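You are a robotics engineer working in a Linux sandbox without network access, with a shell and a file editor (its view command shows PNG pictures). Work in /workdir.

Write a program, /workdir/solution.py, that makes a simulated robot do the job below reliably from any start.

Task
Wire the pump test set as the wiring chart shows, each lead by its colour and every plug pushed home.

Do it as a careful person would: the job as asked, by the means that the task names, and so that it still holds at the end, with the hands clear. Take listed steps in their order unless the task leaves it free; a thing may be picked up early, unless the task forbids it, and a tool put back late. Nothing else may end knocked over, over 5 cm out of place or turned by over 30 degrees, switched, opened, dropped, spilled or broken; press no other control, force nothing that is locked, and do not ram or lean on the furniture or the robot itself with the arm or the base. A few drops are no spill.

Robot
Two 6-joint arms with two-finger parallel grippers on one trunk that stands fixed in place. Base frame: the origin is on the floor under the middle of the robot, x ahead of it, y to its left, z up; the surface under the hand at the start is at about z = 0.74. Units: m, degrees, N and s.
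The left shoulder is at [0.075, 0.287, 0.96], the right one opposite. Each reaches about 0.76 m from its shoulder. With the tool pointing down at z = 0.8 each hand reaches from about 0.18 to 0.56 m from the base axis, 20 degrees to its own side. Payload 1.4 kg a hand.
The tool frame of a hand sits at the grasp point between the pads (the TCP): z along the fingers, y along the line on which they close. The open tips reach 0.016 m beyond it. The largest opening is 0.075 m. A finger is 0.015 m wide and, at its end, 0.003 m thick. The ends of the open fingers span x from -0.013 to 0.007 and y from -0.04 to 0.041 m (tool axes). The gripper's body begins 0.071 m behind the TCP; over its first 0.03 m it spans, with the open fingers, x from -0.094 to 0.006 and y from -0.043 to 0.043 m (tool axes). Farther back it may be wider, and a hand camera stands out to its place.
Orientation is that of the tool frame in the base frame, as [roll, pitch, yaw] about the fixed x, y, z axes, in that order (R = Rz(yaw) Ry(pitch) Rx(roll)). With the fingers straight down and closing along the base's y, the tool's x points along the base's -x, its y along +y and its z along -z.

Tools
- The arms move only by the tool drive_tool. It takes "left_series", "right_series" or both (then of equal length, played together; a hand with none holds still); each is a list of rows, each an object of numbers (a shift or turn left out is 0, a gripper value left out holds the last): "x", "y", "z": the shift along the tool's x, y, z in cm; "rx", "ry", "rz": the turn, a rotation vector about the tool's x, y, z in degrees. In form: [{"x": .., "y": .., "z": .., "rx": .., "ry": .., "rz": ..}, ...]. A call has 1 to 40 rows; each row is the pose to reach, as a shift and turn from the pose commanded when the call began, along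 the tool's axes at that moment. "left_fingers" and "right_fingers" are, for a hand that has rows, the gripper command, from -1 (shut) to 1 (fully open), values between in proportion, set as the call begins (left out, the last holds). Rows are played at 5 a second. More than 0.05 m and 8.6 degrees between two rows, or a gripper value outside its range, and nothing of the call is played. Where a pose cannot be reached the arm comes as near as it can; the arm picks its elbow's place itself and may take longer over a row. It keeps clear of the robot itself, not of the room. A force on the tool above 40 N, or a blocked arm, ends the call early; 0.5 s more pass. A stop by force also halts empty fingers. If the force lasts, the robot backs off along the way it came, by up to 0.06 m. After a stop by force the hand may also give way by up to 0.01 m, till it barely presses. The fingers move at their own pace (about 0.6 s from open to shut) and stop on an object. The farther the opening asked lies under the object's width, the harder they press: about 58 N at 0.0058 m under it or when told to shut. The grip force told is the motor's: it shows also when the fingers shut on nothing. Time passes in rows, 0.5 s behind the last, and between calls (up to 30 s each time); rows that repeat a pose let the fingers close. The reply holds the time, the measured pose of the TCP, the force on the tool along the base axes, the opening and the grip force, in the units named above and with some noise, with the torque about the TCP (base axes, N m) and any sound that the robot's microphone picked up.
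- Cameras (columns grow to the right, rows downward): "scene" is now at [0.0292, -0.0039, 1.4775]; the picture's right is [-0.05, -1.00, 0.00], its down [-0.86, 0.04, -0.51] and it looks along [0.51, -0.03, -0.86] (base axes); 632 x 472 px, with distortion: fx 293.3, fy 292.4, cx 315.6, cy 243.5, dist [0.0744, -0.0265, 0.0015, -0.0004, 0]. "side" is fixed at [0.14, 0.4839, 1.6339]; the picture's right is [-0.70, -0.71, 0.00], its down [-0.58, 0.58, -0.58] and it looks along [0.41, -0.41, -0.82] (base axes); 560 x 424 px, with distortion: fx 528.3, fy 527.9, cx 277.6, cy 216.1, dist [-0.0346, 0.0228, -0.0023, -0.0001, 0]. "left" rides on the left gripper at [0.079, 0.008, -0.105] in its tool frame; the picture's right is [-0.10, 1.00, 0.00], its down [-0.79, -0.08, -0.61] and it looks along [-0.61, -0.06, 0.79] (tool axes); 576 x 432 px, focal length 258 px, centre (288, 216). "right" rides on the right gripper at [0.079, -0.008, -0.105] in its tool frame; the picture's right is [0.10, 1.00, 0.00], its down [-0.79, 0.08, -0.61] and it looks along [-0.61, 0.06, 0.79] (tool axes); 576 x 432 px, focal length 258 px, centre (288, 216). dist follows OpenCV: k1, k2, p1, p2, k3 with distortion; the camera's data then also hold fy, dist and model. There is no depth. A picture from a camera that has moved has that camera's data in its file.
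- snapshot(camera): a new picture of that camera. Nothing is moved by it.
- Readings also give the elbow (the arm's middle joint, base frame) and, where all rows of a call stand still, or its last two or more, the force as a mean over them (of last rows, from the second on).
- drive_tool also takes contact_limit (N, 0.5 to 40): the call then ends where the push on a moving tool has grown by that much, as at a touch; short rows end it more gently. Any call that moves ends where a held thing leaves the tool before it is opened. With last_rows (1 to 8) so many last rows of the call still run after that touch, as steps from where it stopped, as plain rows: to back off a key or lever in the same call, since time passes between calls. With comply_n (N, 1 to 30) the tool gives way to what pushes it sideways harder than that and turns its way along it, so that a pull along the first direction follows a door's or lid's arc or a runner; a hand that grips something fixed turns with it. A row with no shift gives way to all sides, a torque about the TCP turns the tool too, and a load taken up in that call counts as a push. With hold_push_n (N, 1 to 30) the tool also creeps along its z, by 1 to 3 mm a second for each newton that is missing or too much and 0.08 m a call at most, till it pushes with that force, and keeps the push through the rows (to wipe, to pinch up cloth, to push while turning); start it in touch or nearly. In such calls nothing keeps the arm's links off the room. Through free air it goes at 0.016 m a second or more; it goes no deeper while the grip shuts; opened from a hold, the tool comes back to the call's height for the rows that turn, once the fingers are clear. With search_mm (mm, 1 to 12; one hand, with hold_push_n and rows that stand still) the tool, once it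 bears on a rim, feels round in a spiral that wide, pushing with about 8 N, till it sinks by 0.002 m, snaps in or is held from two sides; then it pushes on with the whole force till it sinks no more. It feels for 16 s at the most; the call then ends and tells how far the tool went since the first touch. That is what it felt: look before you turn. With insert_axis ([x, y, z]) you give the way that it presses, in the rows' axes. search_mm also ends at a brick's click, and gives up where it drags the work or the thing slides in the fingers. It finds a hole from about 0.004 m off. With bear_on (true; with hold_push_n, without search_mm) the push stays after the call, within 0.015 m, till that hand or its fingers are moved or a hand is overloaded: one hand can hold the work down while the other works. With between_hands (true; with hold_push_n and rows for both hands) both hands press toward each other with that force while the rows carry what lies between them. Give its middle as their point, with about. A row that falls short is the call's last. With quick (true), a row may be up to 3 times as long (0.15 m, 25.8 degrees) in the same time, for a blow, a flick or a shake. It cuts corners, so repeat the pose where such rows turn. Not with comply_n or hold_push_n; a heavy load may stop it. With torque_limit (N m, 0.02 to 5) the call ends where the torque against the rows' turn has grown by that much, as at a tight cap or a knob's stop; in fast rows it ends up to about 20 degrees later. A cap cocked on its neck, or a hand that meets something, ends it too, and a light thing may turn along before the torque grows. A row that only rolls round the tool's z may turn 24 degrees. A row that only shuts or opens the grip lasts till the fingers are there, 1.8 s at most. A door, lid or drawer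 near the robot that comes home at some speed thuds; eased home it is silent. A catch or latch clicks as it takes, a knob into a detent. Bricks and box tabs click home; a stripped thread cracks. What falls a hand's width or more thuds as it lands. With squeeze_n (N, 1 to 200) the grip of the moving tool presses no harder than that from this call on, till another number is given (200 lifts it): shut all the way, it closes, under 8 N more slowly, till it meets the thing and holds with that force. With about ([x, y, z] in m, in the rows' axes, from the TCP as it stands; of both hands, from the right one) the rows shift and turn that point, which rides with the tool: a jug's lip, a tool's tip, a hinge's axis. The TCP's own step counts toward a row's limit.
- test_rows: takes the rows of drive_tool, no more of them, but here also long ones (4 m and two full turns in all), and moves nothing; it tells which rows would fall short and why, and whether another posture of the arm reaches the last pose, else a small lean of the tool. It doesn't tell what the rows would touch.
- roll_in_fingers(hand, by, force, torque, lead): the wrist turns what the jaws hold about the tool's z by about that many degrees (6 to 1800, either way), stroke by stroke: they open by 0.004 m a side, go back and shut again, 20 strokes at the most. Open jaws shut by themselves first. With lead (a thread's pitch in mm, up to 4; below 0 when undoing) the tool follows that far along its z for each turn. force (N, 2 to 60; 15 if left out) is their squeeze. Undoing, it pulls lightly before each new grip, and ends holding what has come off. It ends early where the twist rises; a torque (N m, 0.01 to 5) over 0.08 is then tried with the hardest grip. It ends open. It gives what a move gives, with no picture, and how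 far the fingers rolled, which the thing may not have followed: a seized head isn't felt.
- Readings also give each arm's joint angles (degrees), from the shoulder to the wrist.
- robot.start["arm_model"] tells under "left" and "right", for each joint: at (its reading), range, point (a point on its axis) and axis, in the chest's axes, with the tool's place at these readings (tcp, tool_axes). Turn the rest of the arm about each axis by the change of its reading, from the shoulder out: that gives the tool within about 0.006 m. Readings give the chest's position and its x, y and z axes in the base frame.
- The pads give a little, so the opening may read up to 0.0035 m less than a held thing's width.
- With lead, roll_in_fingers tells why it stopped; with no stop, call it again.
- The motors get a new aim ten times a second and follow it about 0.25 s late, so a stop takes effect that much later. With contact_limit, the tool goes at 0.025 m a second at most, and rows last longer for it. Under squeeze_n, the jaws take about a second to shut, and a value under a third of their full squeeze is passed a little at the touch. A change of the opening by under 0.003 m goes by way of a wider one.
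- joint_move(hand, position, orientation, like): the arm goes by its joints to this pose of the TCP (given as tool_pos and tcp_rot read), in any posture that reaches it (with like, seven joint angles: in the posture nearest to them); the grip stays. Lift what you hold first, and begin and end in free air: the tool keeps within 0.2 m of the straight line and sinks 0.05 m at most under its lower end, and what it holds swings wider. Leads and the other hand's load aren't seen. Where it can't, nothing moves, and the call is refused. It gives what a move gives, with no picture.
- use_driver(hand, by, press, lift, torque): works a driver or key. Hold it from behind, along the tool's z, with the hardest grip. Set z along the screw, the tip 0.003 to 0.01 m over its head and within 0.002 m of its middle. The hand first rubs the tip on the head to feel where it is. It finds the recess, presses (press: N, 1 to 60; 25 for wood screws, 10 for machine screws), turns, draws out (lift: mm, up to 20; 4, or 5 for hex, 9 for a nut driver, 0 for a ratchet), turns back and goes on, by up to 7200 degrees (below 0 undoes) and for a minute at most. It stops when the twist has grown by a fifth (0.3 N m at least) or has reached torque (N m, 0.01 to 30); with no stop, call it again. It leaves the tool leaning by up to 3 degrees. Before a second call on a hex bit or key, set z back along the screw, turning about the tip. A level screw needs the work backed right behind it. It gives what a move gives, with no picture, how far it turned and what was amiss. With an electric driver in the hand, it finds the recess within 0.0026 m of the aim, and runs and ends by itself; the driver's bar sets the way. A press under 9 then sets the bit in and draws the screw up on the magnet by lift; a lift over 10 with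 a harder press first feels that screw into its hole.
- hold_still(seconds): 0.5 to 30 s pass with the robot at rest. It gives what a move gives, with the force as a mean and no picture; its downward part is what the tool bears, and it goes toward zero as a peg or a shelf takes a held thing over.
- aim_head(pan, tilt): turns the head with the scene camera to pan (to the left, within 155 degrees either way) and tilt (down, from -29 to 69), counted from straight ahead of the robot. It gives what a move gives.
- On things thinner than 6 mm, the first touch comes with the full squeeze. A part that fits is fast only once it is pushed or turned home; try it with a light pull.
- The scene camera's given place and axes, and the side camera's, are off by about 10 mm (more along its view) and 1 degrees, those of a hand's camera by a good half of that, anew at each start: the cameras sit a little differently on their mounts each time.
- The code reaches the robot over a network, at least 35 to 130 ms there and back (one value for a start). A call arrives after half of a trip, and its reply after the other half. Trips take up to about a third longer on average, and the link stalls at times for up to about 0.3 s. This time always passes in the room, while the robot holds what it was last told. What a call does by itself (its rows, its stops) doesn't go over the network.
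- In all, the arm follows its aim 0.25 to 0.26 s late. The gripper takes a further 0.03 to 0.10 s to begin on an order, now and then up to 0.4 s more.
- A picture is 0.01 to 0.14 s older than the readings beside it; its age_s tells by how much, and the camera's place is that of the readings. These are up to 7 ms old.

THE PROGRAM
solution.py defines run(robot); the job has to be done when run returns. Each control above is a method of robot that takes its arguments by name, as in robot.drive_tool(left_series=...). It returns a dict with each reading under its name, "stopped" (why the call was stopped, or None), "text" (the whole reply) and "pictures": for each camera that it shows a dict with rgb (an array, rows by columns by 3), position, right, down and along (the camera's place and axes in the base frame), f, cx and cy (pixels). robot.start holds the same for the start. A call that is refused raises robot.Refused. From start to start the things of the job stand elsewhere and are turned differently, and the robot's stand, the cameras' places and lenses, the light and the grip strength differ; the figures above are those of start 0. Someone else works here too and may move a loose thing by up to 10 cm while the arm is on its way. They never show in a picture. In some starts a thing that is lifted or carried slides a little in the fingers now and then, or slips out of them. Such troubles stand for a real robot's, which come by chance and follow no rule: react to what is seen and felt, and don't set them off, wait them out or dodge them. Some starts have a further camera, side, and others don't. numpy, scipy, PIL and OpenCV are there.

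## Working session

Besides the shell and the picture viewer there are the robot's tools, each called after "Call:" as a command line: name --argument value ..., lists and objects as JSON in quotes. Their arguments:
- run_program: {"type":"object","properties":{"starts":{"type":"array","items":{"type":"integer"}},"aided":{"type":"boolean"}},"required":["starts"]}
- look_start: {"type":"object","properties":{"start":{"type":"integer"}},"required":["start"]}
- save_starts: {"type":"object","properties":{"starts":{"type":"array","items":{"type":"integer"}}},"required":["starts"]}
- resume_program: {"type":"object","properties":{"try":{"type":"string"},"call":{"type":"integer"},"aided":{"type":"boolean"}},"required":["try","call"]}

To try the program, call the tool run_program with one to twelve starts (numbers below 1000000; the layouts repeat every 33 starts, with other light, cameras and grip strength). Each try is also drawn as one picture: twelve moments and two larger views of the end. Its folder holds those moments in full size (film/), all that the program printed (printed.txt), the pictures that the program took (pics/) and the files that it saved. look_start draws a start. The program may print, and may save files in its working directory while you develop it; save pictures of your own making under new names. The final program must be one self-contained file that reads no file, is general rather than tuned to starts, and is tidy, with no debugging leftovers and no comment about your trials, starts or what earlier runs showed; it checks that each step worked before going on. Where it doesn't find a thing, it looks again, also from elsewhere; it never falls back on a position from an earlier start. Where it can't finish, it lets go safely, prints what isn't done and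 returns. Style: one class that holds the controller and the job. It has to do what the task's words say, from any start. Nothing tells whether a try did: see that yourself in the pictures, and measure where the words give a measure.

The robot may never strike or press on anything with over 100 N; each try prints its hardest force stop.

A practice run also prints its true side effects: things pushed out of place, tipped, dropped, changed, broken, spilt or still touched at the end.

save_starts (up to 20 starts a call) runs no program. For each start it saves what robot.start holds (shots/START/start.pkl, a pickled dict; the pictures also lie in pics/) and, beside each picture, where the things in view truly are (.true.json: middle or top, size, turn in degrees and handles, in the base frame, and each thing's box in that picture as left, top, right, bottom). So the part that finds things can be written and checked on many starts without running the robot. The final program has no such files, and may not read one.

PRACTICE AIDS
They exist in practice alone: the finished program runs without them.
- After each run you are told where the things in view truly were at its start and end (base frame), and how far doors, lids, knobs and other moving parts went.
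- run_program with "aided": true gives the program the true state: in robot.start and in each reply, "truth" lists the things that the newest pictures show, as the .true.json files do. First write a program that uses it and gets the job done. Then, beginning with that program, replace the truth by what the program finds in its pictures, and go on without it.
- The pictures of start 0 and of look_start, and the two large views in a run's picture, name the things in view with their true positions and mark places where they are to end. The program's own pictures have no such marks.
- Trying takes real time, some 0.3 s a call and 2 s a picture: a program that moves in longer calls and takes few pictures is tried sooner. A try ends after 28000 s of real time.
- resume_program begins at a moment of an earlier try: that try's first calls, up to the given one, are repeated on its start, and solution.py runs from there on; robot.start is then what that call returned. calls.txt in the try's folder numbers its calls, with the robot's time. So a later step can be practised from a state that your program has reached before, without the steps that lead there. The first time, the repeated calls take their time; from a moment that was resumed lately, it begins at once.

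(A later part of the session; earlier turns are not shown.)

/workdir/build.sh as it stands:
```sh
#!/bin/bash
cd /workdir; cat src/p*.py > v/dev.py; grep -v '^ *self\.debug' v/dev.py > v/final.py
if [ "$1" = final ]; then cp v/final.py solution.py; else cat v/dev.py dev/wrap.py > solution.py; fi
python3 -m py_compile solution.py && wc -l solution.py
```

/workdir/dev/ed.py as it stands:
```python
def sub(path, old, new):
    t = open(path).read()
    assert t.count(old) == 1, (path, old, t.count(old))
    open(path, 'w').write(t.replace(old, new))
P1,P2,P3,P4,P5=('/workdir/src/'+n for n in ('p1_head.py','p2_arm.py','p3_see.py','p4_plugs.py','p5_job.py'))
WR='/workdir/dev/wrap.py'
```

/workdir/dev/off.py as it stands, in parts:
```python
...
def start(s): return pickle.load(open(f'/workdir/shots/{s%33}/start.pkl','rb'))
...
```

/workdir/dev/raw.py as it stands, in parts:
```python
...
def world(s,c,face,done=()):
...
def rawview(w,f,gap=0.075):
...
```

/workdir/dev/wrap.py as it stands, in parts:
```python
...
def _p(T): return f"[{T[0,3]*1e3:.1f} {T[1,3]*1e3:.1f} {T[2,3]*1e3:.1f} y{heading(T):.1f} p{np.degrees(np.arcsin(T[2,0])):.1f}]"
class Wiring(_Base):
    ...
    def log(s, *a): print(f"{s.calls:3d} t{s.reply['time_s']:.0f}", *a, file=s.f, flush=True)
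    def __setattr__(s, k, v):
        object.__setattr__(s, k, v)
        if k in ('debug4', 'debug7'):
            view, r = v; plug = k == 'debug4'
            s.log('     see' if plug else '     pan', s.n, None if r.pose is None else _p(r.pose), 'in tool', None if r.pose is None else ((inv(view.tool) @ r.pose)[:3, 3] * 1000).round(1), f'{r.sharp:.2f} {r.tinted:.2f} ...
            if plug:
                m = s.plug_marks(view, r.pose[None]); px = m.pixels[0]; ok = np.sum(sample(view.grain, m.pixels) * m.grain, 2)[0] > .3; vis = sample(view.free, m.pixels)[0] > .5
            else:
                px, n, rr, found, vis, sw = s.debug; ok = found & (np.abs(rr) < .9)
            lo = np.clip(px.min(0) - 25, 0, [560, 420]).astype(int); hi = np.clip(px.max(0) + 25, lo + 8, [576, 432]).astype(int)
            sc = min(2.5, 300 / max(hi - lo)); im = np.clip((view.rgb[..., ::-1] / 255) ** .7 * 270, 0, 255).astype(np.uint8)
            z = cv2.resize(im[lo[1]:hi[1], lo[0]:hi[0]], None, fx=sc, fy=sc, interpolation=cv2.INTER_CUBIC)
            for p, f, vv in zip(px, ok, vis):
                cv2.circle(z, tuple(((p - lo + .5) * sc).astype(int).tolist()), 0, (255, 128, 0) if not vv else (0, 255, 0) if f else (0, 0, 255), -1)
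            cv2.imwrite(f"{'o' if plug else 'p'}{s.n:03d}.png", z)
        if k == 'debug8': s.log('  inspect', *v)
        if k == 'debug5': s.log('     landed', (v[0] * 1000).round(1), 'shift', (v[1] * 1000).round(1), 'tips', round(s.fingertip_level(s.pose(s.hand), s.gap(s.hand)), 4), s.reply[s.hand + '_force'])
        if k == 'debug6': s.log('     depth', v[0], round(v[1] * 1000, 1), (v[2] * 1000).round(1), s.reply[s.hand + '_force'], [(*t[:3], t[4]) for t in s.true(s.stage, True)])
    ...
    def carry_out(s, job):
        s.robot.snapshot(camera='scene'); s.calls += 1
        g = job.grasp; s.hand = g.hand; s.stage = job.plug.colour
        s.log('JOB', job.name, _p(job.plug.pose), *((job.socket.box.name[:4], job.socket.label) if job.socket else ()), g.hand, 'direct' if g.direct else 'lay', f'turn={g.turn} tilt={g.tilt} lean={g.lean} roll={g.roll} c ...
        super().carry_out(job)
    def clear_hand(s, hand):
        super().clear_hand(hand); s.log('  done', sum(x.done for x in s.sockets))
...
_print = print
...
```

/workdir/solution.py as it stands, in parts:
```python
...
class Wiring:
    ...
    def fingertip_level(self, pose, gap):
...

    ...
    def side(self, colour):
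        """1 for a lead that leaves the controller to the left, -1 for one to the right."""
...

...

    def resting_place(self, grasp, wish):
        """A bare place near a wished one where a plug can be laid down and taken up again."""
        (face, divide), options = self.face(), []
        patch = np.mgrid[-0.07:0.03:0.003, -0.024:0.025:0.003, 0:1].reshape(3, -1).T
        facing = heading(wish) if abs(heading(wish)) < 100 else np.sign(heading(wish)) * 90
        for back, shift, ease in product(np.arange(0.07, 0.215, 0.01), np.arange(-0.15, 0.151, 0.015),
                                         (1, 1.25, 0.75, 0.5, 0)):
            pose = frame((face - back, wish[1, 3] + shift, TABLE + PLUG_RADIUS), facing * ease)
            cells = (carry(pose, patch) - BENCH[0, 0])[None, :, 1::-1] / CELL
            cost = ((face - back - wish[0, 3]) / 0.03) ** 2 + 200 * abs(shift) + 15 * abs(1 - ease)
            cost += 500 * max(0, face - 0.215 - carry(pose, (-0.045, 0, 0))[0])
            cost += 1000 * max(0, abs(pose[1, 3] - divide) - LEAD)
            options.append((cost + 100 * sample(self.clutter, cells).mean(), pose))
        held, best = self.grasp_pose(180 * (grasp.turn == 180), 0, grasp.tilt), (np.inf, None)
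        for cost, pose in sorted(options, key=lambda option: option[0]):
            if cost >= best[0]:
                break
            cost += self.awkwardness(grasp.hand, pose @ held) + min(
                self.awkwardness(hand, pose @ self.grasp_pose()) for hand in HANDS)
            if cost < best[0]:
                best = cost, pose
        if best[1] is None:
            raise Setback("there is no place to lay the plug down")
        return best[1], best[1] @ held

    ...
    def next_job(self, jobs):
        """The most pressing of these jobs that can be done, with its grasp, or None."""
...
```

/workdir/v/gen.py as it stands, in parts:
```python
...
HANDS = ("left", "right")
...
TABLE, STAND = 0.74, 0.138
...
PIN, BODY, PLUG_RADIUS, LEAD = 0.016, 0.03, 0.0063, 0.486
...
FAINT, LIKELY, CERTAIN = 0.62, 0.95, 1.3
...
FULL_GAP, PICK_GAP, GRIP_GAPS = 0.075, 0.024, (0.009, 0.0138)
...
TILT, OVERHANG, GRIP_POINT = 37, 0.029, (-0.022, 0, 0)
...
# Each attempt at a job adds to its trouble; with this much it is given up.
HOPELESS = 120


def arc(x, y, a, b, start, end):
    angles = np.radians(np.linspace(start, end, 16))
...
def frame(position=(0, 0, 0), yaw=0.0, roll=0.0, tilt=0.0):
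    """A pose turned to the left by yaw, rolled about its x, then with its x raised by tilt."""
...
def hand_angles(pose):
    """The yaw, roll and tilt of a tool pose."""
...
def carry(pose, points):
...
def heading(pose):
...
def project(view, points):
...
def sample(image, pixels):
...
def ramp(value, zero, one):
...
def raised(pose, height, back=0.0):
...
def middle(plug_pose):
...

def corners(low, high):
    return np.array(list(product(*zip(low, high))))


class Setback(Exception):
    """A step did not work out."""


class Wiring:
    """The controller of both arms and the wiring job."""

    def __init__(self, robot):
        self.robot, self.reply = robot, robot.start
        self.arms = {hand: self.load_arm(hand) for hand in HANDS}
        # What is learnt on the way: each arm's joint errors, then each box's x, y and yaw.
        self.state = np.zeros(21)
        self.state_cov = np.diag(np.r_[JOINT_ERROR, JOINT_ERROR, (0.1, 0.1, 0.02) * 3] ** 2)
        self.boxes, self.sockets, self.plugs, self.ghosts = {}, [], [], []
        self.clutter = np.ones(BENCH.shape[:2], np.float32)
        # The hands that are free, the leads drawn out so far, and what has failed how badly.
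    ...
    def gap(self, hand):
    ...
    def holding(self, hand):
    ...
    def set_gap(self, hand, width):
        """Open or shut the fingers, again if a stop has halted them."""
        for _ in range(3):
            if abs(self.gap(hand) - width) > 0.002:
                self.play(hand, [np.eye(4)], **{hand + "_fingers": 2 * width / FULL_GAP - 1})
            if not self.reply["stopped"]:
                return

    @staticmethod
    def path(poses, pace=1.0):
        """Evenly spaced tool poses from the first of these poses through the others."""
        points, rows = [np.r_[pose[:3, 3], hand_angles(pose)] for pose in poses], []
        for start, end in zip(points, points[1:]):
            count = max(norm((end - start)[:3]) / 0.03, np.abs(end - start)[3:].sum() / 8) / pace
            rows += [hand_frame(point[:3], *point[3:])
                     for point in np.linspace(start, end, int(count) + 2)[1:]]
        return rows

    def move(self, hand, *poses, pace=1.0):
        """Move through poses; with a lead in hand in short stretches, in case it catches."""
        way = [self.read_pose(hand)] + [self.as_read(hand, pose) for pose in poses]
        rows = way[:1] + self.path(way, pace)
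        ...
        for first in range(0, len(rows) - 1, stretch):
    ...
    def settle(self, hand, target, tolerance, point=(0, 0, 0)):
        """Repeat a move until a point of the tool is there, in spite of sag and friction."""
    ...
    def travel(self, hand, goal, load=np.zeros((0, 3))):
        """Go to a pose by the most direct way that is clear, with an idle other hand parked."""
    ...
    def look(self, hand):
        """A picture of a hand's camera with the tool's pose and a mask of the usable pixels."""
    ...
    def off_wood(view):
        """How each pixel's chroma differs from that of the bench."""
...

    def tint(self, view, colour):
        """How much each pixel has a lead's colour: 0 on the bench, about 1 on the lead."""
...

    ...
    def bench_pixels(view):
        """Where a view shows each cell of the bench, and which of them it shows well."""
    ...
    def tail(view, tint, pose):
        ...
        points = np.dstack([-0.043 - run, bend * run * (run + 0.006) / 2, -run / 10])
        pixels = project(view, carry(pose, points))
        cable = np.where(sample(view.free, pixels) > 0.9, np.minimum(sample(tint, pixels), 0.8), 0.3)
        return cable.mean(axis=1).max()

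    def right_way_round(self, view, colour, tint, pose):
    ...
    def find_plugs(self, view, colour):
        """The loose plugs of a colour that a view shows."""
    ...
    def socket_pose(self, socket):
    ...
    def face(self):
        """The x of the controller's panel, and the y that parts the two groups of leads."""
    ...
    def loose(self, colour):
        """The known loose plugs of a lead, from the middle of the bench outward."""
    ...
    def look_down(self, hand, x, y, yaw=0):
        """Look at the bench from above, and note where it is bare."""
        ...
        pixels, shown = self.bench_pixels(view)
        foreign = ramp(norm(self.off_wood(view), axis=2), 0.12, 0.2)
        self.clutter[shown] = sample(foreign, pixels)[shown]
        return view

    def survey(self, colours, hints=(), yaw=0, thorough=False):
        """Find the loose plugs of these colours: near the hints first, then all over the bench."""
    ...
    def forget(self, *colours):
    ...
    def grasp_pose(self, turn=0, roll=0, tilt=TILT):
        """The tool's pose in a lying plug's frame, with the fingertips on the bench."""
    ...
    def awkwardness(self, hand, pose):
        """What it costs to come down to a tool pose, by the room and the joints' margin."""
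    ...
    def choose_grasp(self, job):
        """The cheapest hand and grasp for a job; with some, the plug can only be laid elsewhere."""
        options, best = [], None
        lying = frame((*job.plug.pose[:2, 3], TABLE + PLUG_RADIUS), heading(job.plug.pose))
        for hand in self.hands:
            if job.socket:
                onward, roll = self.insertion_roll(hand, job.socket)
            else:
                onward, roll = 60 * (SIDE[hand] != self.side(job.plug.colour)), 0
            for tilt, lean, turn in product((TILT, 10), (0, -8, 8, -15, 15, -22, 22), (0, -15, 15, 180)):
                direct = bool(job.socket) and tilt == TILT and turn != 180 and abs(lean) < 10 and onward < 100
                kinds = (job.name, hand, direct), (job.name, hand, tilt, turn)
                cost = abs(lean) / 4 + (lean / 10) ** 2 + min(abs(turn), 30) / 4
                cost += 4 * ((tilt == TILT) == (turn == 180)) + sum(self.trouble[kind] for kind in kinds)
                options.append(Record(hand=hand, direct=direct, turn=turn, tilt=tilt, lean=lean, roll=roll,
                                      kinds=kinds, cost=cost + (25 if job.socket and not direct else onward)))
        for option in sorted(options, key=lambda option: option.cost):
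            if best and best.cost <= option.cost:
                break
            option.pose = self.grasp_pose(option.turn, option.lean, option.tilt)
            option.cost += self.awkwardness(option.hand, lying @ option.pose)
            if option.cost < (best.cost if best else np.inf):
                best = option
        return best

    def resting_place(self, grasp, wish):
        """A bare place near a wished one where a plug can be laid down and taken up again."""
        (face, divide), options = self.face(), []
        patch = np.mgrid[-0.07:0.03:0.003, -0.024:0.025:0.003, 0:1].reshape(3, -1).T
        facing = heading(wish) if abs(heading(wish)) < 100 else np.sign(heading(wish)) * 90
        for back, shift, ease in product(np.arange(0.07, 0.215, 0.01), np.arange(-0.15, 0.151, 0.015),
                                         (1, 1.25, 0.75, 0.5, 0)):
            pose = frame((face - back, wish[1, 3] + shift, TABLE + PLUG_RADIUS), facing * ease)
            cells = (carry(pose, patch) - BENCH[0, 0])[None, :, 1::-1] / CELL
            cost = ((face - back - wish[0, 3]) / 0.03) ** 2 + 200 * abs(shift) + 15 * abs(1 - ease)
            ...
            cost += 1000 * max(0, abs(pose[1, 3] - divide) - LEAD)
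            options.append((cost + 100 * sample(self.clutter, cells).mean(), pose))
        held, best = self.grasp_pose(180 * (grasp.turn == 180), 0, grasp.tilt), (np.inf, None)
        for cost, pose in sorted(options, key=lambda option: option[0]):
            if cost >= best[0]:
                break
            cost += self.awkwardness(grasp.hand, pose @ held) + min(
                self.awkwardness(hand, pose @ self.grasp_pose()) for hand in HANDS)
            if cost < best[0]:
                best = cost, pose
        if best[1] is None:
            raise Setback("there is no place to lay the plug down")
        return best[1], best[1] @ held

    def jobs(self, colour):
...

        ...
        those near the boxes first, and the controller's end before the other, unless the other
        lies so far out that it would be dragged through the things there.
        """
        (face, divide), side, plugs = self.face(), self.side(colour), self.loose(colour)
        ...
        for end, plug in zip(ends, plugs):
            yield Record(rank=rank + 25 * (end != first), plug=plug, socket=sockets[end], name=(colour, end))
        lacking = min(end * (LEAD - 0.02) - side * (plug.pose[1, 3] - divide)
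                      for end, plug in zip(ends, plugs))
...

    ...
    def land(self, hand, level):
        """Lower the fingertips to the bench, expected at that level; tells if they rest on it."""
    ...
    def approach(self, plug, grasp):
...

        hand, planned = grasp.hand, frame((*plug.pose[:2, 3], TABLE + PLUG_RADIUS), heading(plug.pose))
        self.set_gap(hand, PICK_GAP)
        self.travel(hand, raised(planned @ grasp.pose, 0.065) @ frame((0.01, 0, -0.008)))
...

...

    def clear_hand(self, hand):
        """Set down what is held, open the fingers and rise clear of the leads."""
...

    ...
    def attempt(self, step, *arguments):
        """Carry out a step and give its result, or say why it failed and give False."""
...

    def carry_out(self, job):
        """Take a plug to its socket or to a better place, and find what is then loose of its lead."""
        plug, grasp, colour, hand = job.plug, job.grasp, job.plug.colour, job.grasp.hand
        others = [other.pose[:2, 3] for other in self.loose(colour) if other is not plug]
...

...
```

View /workdir/v/a.png

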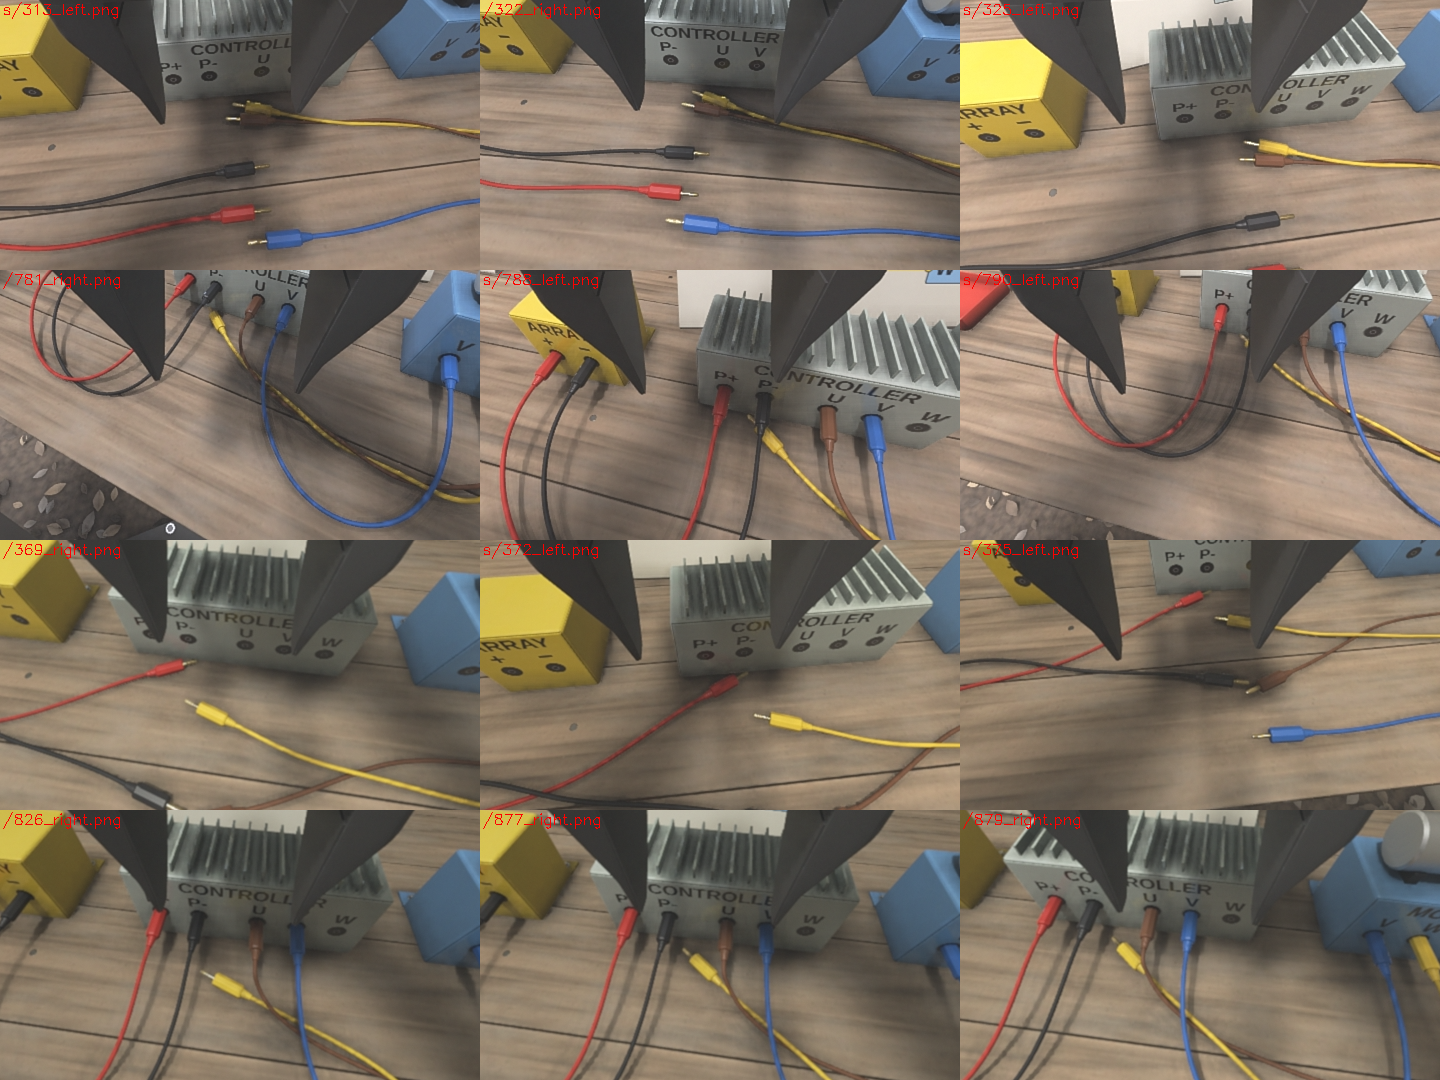

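```bash
cd /workdir/dev; python3 - <<'E'
from ed import *
sub(P1,'''def corners(low, high):
    return np.array(list(product(*zip(low, high))))
''','''def corners(low, high):
    return np.array(list(product(*zip(low, high))))


def on_bench(plug_pose):
    return frame((*plug_pose[:2, 3], TABLE + PLUG_RADIUS), heading(plug_pose))


def cheapest(options, surcharge):
    """The option that costs least with a surcharge, which is reckoned only where needed; or None."""
    best = None
    for option in sorted(options, key=lambda option: option.cost):
        if best and best.cost <= option.cost:
            break
        option.cost += surcharge(option)
        if option.cost < (best.cost if best else np.inf):
            best = option
    return best
''')
sub(P4,'''    @staticmethod
    def tail(view, tint, pose):
''','''    @staticmethod
    def on_cable(view, tint, lines):
        """How well each of these rows of points lies on a cable."""
        pixels = project(view, lines)
        return np.where(sample(view.free, pixels) > 0.9, np.minimum(sample(tint, pixels), 0.8), 0.3).mean(1)

    def tail(self, view, tint, pose):
''')
sub(P4,'''        pixels = project(view, carry(pose, points))
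        cable = np.where(sample(view.free, pixels) > 0.9, np.minimum(sample(tint, pixels), 0.8), 0.3)
        return cable.mean(axis=1).max()
''','''        return self.on_cable(view, tint, carry(pose, points)).max()

    def trace(self, view, tint, pose):
        """Poses along the cable behind a lying plug, each facing the plug."""
        run = np.arange(0, 0.15, 0.005)
        bends = np.mgrid[-0.1:0.11:0.1, -16:17, -96:97:8].reshape(3, -1).T @ [run ** 0, run, run ** 2]
        lines = (-0.043, 0, -0.003) - 0.005 * np.dstack([np.cos(bends), np.sin(bends), 0 * bends]).cumsum(1)
        best = np.argmax(self.on_cable(view, tint, carry(pose, lines)) - 0.03 * bends.std(axis=1))
        return [pose @ frame(point, np.degrees(bend)) for point, bend in zip(lines[best], bends[best])]

    def follow_cable(self, hand, colour, spot):
        """Find a place on a cable again from close by."""
        view, piece = self.look(hand), np.linspace((-0.02, 0, 0), (0.02, 0, 0), 17)
        moves = np.array(list(product(np.arange(-0.014, 0.0141, 0.001), range(-12, 13, 4))))
        spots = [spot @ frame((0, aside, 0), yaw) for aside, yaw in moves]
        tint = cv2.GaussianBlur(self.tint(view, colour), (0, 0), 3)
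        scores = self.on_cable(view, tint, np.array([carry(each, piece) for each in spots]))
        return spots[np.argmax(scores - np.abs(moves) @ (5, 0.001))]
''')
sub(P4,'''    def tint(self, view, colour):''','''    def foreign(self, view):
        """How surely each pixel shows something else than the bench."""
        return ramp(norm(self.off_wood(view), axis=2), 0.12, 0.2)

    def tint(self, view, colour):''')
sub(P5,'''        foreign = ramp(norm(self.off_wood(view), axis=2), 0.12, 0.2)
        self.clutter[shown] = sample(foreign, pixels)[shown]
''','''        self.clutter[shown] = sample(self.foreign(view), pixels)[shown]
''')
sub(P5,'''        """The cheapest hand and grasp for a job; with some, the plug can only be laid elsewhere."""
        options, best = [], None
        lying = frame((*job.plug.pose[:2, 3], TABLE + PLUG_RADIUS), heading(job.plug.pose))
''','''        """The cheapest hand and grasp for a job; with some, the plug can only be laid elsewhere.

        The option without a hand stands for towing the plug away from the boxes first.
        """
        def surcharge(option):
            if not option.hand:
                return 0
            option.pose = self.grasp_pose(option.turn, option.lean, option.tilt)
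            return self.awkwardness(option.hand, on_bench(job.plug.pose) @ option.pose)

        options = []
        if middle(job.plug.pose)[0] > self.face()[0] - 0.09:
            options.append(Record(hand=None, cost=TOWING + self.trouble[job.name, "towed"]))
''')
sub(P5,'''        for option in sorted(options, key=lambda option: option.cost):
            if best and best.cost <= option.cost:
                break
            option.pose = self.grasp_pose(option.turn, option.lean, option.tilt)
            option.cost += self.awkwardness(option.hand, lying @ option.pose)
            if option.cost < (best.cost if best else np.inf):
                best = option
        return best
''','''        return cheapest(options, surcharge)

    def choose_hold(self, view, plug, shift):
        """Where and how to grip a plug's cable, away from other cables, in order to shift it; or None."""
        def surcharge(option):
            pose = on_bench(option.spot) @ option.pose
            return self.awkwardness(option.hand, pose) + self.awkwardness(option.hand, shift @ pose)

        tint, options = self.tint(view, plug.colour), []
        others = self.foreign(view) * (cv2.dilate(tint, np.ones((5, 5))) < 0.6)
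        patch = np.mgrid[-0.012:0.013:0.002, -0.016:0.017:0.002, 0:1][..., 0].T
        for distance, spot in enumerate(self.trace(view, tint, plug.pose)[1:-2:2]):
            points = carry(spot, patch)
            shown = self.on_cable(view, tint, points)[7:10].max()
            cost = 1.5 * distance + 100 * sample(others, project(view, points)).mean() - 30 * shown
            for hand, tilt, turn in product(self.hands, (10, TILT), (0, 180)) if shown > 0.4 else ():
                pose = frame((BODY / 2, 0, 0)) @ self.grasp_pose(turn, 0, tilt)
                options.append(Record(hand=hand, spot=spot, pose=pose, cost=cost + tilt / 10))
        return cheapest(options, surcharge)
''')
sub(P5,'''        """A bare place near a wished one where a plug can be laid down and taken up again."""
        (face, divide), options = self.face(), []
''','''        """A bare place near a wished one where a plug can be laid down and taken up again."""
        def surcharge(option):
            return self.awkwardness(grasp.hand, option.pose @ held) + min(
                self.awkwardness(hand, option.pose @ self.grasp_pose()) for hand in HANDS)

        (face, divide), options = self.face(), []
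        held = self.grasp_pose(180 * (grasp.turn == 180), 0, grasp.tilt)
''')
sub(P5,'''            options.append((cost + 100 * sample(self.clutter, cells).mean(), pose))
        held, best = self.grasp_pose(180 * (grasp.turn == 180), 0, grasp.tilt), (np.inf, None)
        for cost, pose in sorted(options, key=lambda option: option[0]):
            if cost >= best[0]:
                break
            cost += self.awkwardness(grasp.hand, pose @ held) + min(
                self.awkwardness(hand, pose @ self.grasp_pose()) for hand in HANDS)
            if cost < best[0]:
                best = cost, pose
        if best[1] is None:
            raise Setback("there is no place to lay the plug down")
        return best[1], best[1] @ held
''','''            options.append(Record(pose=pose, cost=cost + 100 * sample(self.clutter, cells).mean()))
        best = cheapest(options, surcharge)
        if not best:
            raise Setback("there is no place to lay the plug down")
        return best.pose, best.pose @ held

    def overhangs(self, socket):
        """Tells if a plug in this socket would be in the way over a loose plug of another lead."""
        rear = carry(self.socket_pose(socket), (-BODY, 0, 0))
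        return any(plug.colour != socket.colour and norm((middle(plug.pose) - rear)[:2]) < 0.06
                   for plug in self.plugs)
''')
sub(P5,'''        lies so far out that it would be dragged through the things there.
''','''        lies so far out that it would be dragged through the things there. A socket waits while
        another lead's plug lies under it.
''')
sub(P5,'''            yield Record(rank=rank + 25 * (end != first), plug=plug, socket=sockets[end], name=(colour, end))
''','''            yield Record(rank=rank + 45 * (end != first) + 40 * self.overhangs(sockets[end]), plug=plug,
                         socket=sockets[end], name=(colour, end))
''')
sub(P5,'''        hand, planned = grasp.hand, frame((*plug.pose[:2, 3], TABLE + PLUG_RADIUS), heading(plug.pose))
''','''        hand, planned = grasp.hand, on_bench(plug.pose)
''')
sub(P5,'''    def clear_hand(self, hand):''','''    def tow(self, plug):
        """Drag a plug by its cable from the foot of the boxes into the open."""
        (face, divide), colour, y = self.face(), plug.colour, carry(plug.pose, (-0.05, 0, 0))[1]
        hand = self.hands[-int(y < divide)]
        view = self.look_down(hand, face - 0.06, y)
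        found = [other for other in self.find_plugs(view, colour)
                 if other.clear > LIKELY and norm(middle(other.pose) - middle(plug.pose)) < 0.04]
        if not found:
            self.ghosts.append(plug)
            raise Setback(f"the {colour} plug is not where it was seen")
        plug = max(found, key=lambda other: other.clear)
        wish = frame((face - 0.14, plug.pose[1, 3], 0), np.clip(2 * heading(plug.pose), -90, 90))
        place, _ = self.resting_place(Record(hand=hand, turn=0, tilt=10), wish)
        shift = place @ inv(on_bench(plug.pose))
        hold = self.choose_hold(view, plug, shift)
        if not hold:
            raise Setback(f"there is no room to grip the {colour} lead")
        hand, spot = hold.hand, hold.spot
        self.debug9 = plug, hold, place
        self.set_gap(hand, PICK_GAP)
        self.travel(hand, raised(on_bench(spot) @ hold.pose, 0.065))
        for height in (0.03, 0.014):
            spot = self.follow_cable(hand, colour, spot)
            self.settle(hand, raised(on_bench(spot) @ hold.pose, height), 0.003)
        self.debug9 = plug, hold, spot
        self.land(hand, TABLE)
        self.set_gap(hand, 0)
        if not self.holding(hand) or self.gap(hand) > GRIP_GAPS[1]:
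            raise Setback(f"the fingers did not close on the {colour} lead")
        lifted = raised(self.pose(hand), 0.02)
        self.move(hand, lifted, shift @ lifted, pace=0.5)
        self.land(hand, TABLE)

    def clear_hand(self, hand):''')
sub(P5,'''    def carry_out(self, job):
        """Take a plug to its socket or to a better place, and find what is then loose of its lead."""
''','''    def bring_out(self, job):
        """Tow a job's plug to where it can be gripped, and find what is then loose of its lead."""
        colour = job.plug.colour
        hints = [plug.pose[:2, 3] - (0.08, 0) for plug in self.loose(colour)]
        self.trouble.update({job.name: 9, (job.name, "towed"): 15})
        self.attempt(self.tow, job.plug)
        for hand in self.hands:
            self.attempt(self.clear_hand, hand)
        self.forget(colour)
        self.survey([colour], hints)

    def carry_out(self, job):
        """Take a plug to its socket or to a better place, and find what is then loose of its lead."""
        if not job.grasp.hand:
            return self.bring_out(job)
''')
sub(P1,'''HOPELESS = 120
''','''HOPELESS = 120
# A plug whose best grasp costs more than this is towed by its cable first.
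TOWING = 60
''')
sub(WR,'''        g = job.grasp; s.hand = g.hand; s.stage = job.plug.colour
''','''        g = job.grasp; s.hand = g.hand; s.stage = job.plug.colour
        if not g.hand:
            s.log('JOB TOW', job.name, _p(job.plug.pose)); return super().carry_out(job)
''')
sub(WR,'''        if k == 'debug8':''','''        if k == 'debug9': s.hand = v[1].hand; s.log('  tow', _p(v[0].pose), v[1].hand, 'spot', _p(v[1].spot), 'angles', hand_angles(v[1].spot @ v[1].pose).round(), f'{v[1].cost:.0f}', 'to', _p(v[2]))
        if k == 'debug8':''')
E
cat > w4.py <<'E'
from raw import *
ims=[]
al=('red','black','blue','brown',('yellow','M'))
for r,s,c,n,done,col in (('046_start1041',1041,0.01,'333_right',(),'yellow'),('046_start1041',1041,0.01,'333_right',(),'brown'),('046_start1041',1041,0.01,'809_right',al,'yellow'),('046_start1026',1026,-0.04,'826_right',al,'yellow'),('046_start1026',1026,-0.04,'877_right',al,'yellow'),('046_start1026',1026,-0.04,'372_left',(),'red')):
    g,w=world(s,c,0.46,done); f=f'/workdir/runs/{r}/pics/{n}.png'; v=rawview(w,f); R=g['Record']; frame=g['frame']; H=g['heading']
    px,sh=w.bench_pixels(v); w.clutter[sh]=g['sample'](w.foreign(v),px)[sh]
    plug=max(w.find_plugs(v,col),key=lambda p:p.clear); t=time.time()
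    G=w.choose_grasp(R(plug=plug,socket=[k for k in w.sockets if k.colour==col and k.box.name[0]=='C'][0],name='a')); 
    wish=frame((0.32,plug.pose[1,3],0),np.clip(2*H(plug.pose),-90,90)); place,_=w.resting_place(R(hand=v.hand,turn=0,tilt=10),wish)
    shift=place@np.linalg.inv(g['on_bench'](plug.pose)); h=w.choose_hold(v,plug,shift)
    print(n,col,'grasp',G and (G.hand,round(G.cost)),'place',place[:2,3],round(H(place)),h and (h.hand,h.spot[:2,3],g['hand_angles'](h.spot@h.pose).round(),round(h.cost),(shift@h.spot)[:2,3]),round(time.time()-t,2))
    im=cv2.imread(f); P=lambda p:tuple(g['project'](v,p).round().astype(int).tolist())
    for sp in w.trace(v,w.tint(v,col),plug.pose): cv2.circle(im,P(sp[:3,3]),1,(0,255,0),-1)
    cv2.line(im,P(place[:3,3]),P(g['carry'](place,(-.045,0,0))),(255,0,255),2)
    if h: cv2.circle(im,P(h.spot[:3,3]),6,(255,255,255),1); cv2.arrowedLine(im,P(h.spot[:3,3]),P((shift@h.spot)[:3,3]),(255,255,255),1)
    ims.append(cv2.rotate(im,cv2.ROTATE_180)[130:430,60:540])
cv2.imwrite('../v/a.png',np.vstack([np.hstack(ims[i:i+3]) for i in range(0,len(ims),3)]))
E
python3 w4.py
```

```text
333_right yellow grasp ('right', 11) place [ 0.35   -0.0037] 90 ('right', array([ 0.4066, -0.0765]), array([76.,  0., 37.]), -12, array([ 0.3531, -0.0966])) 0.44
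333_right brown grasp ('right', 3) place [ 0.34   -0.0093] 90 ('right', array([ 0.4109, -0.0413]), array([85.,  0., 37.]), 8, array([ 0.3421, -0.0722])) 0.48
809_right yellow grasp (None, 60) place [0.36  0.021] 67 ('right', array([ 0.347 , -0.1027]), array([70.,  0., 10.]), -3, array([ 0.3222, -0.1561])) 0.8
826_right yellow grasp (None, 60) place [ 0.35  -0.008] 90 ('right', array([ 0.359 , -0.1706]), array([59.,  0., 10.]), -4, array([ 0.3445, -0.1806])) 0.48
877_right yellow grasp (None, 60) place [ 0.35  -0.013] 90 ('right', array([ 0.3593, -0.1305]), array([56.,  0., 10.]), -4, array([ 0.3546, -0.1559])) 0.54
372_left red grasp ('left', 38) place [0.36   0.0177] -90 ('left', array([0.4191, 0.0849]), array([-65.,   0.,  37.]), -16, array([0.3594, 0.0907])) 0.5
```

View /workdir/v/a.png

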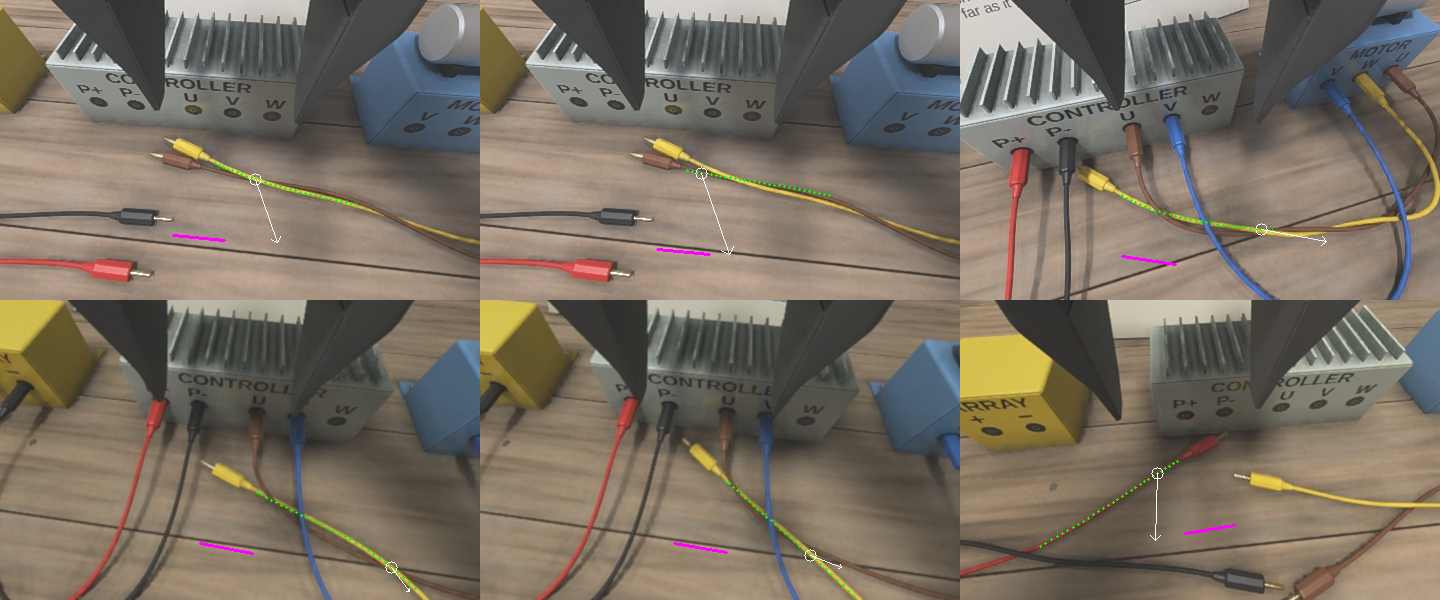

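```bash
cd /workdir/dev; python3 - <<'E'
from ed import *
import re
t=open(P5).read()
a=t.index('    def choose_hold('); b=t.index('    def resting_place(')
t=t[:a]+'''    def choose_hold(self, view, plug):
        """Where and how to hold a plug's cable in order to tow it, and how far; or None."""
        def surcharge(option):
            pose = on_bench(option.spot) @ option.pose
            return sum(self.awkwardness(option.hand, raised(pose, 0, back)) for back in (0, option.back))

        tint, face, options = self.tint(view, plug.colour), self.face()[0], []
        others = self.foreign(view) * (cv2.dilate(tint, np.ones((5, 5))) < 0.6)
        patch = np.mgrid[-0.012:0.013:0.002, -0.016:0.017:0.002, 0:1][..., 0].T
        for distance, spot in enumerate(self.trace(view, tint, plug.pose)[1:-2:2]):
            shown = self.on_cable(view, tint, carry(spot, patch[7:10])).max()
            crowded = sample(others, project(view, carry(spot, patch))).mean()
            back = min(middle(plug.pose)[0] + 0.16, spot[0, 3] + 0.19) - face
            for hand, tilt, turn in product(self.hands, (10, TILT), (0, 180)) if shown > 0.35 else ():
                options.append(Record(hand=hand, spot=spot, back=back, alone=crowded < 0.05,
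                                      pose=frame((BODY / 2, 0, 0)) @ self.grasp_pose(turn, 0, tilt),
                                      cost=4 * distance + 40 * crowded - 30 * shown + tilt / 10))
        return cheapest(options, surcharge)

'''+t[b:]
a=t.index('        plug = max(found, key=lambda other: other.clear)'); b=t.index('    def clear_hand(')
t=t[:a]+'''        hold = self.choose_hold(view, max(found, key=lambda other: other.clear))
        if not hold:
            raise Setback(f"there is no room to take hold of the {colour} lead")
        hand, spot = hold.hand, hold.spot
        self.set_gap(hand, PICK_GAP)
        self.travel(hand, raised(on_bench(spot) @ hold.pose, 0.065))
        for height in (0.03, 0.014):
            spot = self.follow_cable(hand, colour, spot)
            self.settle(hand, raised(on_bench(spot) @ hold.pose, height), 0.003)
        self.land(hand, TABLE)
        self.debug9 = plug, hold, spot
        # Another lead between the fingers has to slide through them, or it would be pulled out.
        self.set_gap(hand, 0 if hold.alone else 0.012)
        self.move(hand, raised(self.pose(hand), -0.003, hold.back), pace=0.4)

'''+t[b:]
open(P5,'w').write(t)
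sub(WR,"f'{v[1].cost:.0f}', 'to'","f'{v[1].cost:.0f} back {v[1].back:.3f} alone {v[1].alone} tips {s.fingertip_level(s.pose(s.hand), s.gap(s.hand)):.4f}', s.reply[s.hand + '_force'], 'seen'")
t=open('w4.py').read()
a=t.index('    wish='); b=t.index('    print(')
t=t[:a]+"    h=w.choose_hold(v,plug); shift=frame((-h.back,0,0)); place=shift@plug.pose; print(h.alone,end=' ')\n"+t[b:]
open('w4.py','w').write(t)
E
python3 w4.py
cat > stuck.py <<'E'


# ======================= forced stuck plug =======================
_Logged = Wiring
class Wiring(_Logged):
    victim = None; force = None
    def plug_in(s):
        if not s.victim:
            k = int(abs(s.robot.start['pictures']['scene']['rgb'].astype(int).sum())) 
            s.victim = ('yellow', 'black', 'brown', 'blue', 'red')[k % 5]; s.outer = (k // 5) % 3 > 0
            face, divide = s.face(); side = s.side(s.victim)
            s.log('VICTIM', s.victim, s.outer); _print('VICTIM', s.victim, s.outer)
            for _ in range(3):
                job = s.next_job([j for j in _Logged.jobs(s, s.victim) if j.name[1] == 0])
                if not job or job.plug.pose[0, 3] > face - 0.055 or not job.grasp.hand: break
                job.grasp.direct = False
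                s.force = frame((face - 0.035, divide + side * 0.02 + (-0.04 if s.victim == 'black' else 0.02 if s.victim == 'brown' else 0), TABLE + PLUG_RADIUS), side * 60)
                s.carry_out(job); s.force = None
        super().plug_in()
    def resting_place(s, grasp, wish):
        if s.force is None: return super().resting_place(grasp, wish)
        return s.force, s.force @ s.grasp_pose(180 * (grasp.turn == 180), 0, grasp.tilt)
    def overhangs(s, socket): return False
    def jobs(s, colour):
        for job in super().jobs(colour):
            if colour == s.victim:
                if sum(k.done for k in s.sockets) < 8 or not job.socket: continue
                if s.outer and job.name[1] == 1: job.rank -= 100
            yield job
E
cd ..; ./build.sh; cat dev/stuck.py >> solution.py; python3 -m py_compile solution.py
```

```text
True 333_right yellow grasp ('right', 11) place [0.3054 0.0113] 69 ('right', array([ 0.4091, -0.0668]), array([75.,  0., 37.]), -3, array([ 0.2776, -0.0668])) 0.36
False 333_right brown grasp ('right', 3) place [0.303  0.0207] 78 ('right', array([ 0.4119, -0.0314]), array([84.,  0., 37.]), -3, array([ 0.2933, -0.0314])) 0.19
False 809_right yellow grasp (None, 60) place [0.3549 0.051 ] 48 ('left', array([ 0.3578, -0.0747]), array([-112.,    0.,   10.]), 25, array([ 0.27  , -0.0747])) 0.82
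False 826_right yellow grasp (None, 60) place [ 0.3052 -0.008 ] 72 ('left', array([ 0.382 , -0.1154]), array([-107.,    0.,   10.]), 8, array([ 0.27  , -0.1154])) 0.56
False 877_right yellow grasp (None, 60) place [ 0.3404 -0.013 ] 53 ('right', array([ 0.3704, -0.1138]), array([57.,  0., 37.]), 15, array([ 0.27  , -0.1138])) 0.8
True 372_left red grasp ('left', 38) place [0.3057 0.0177] -67 ('left', array([0.4191, 0.0849]), array([-65.,   0.,  37.]), -11, array([0.2772, 0.0849])) 0.33
1766 solution.py
```

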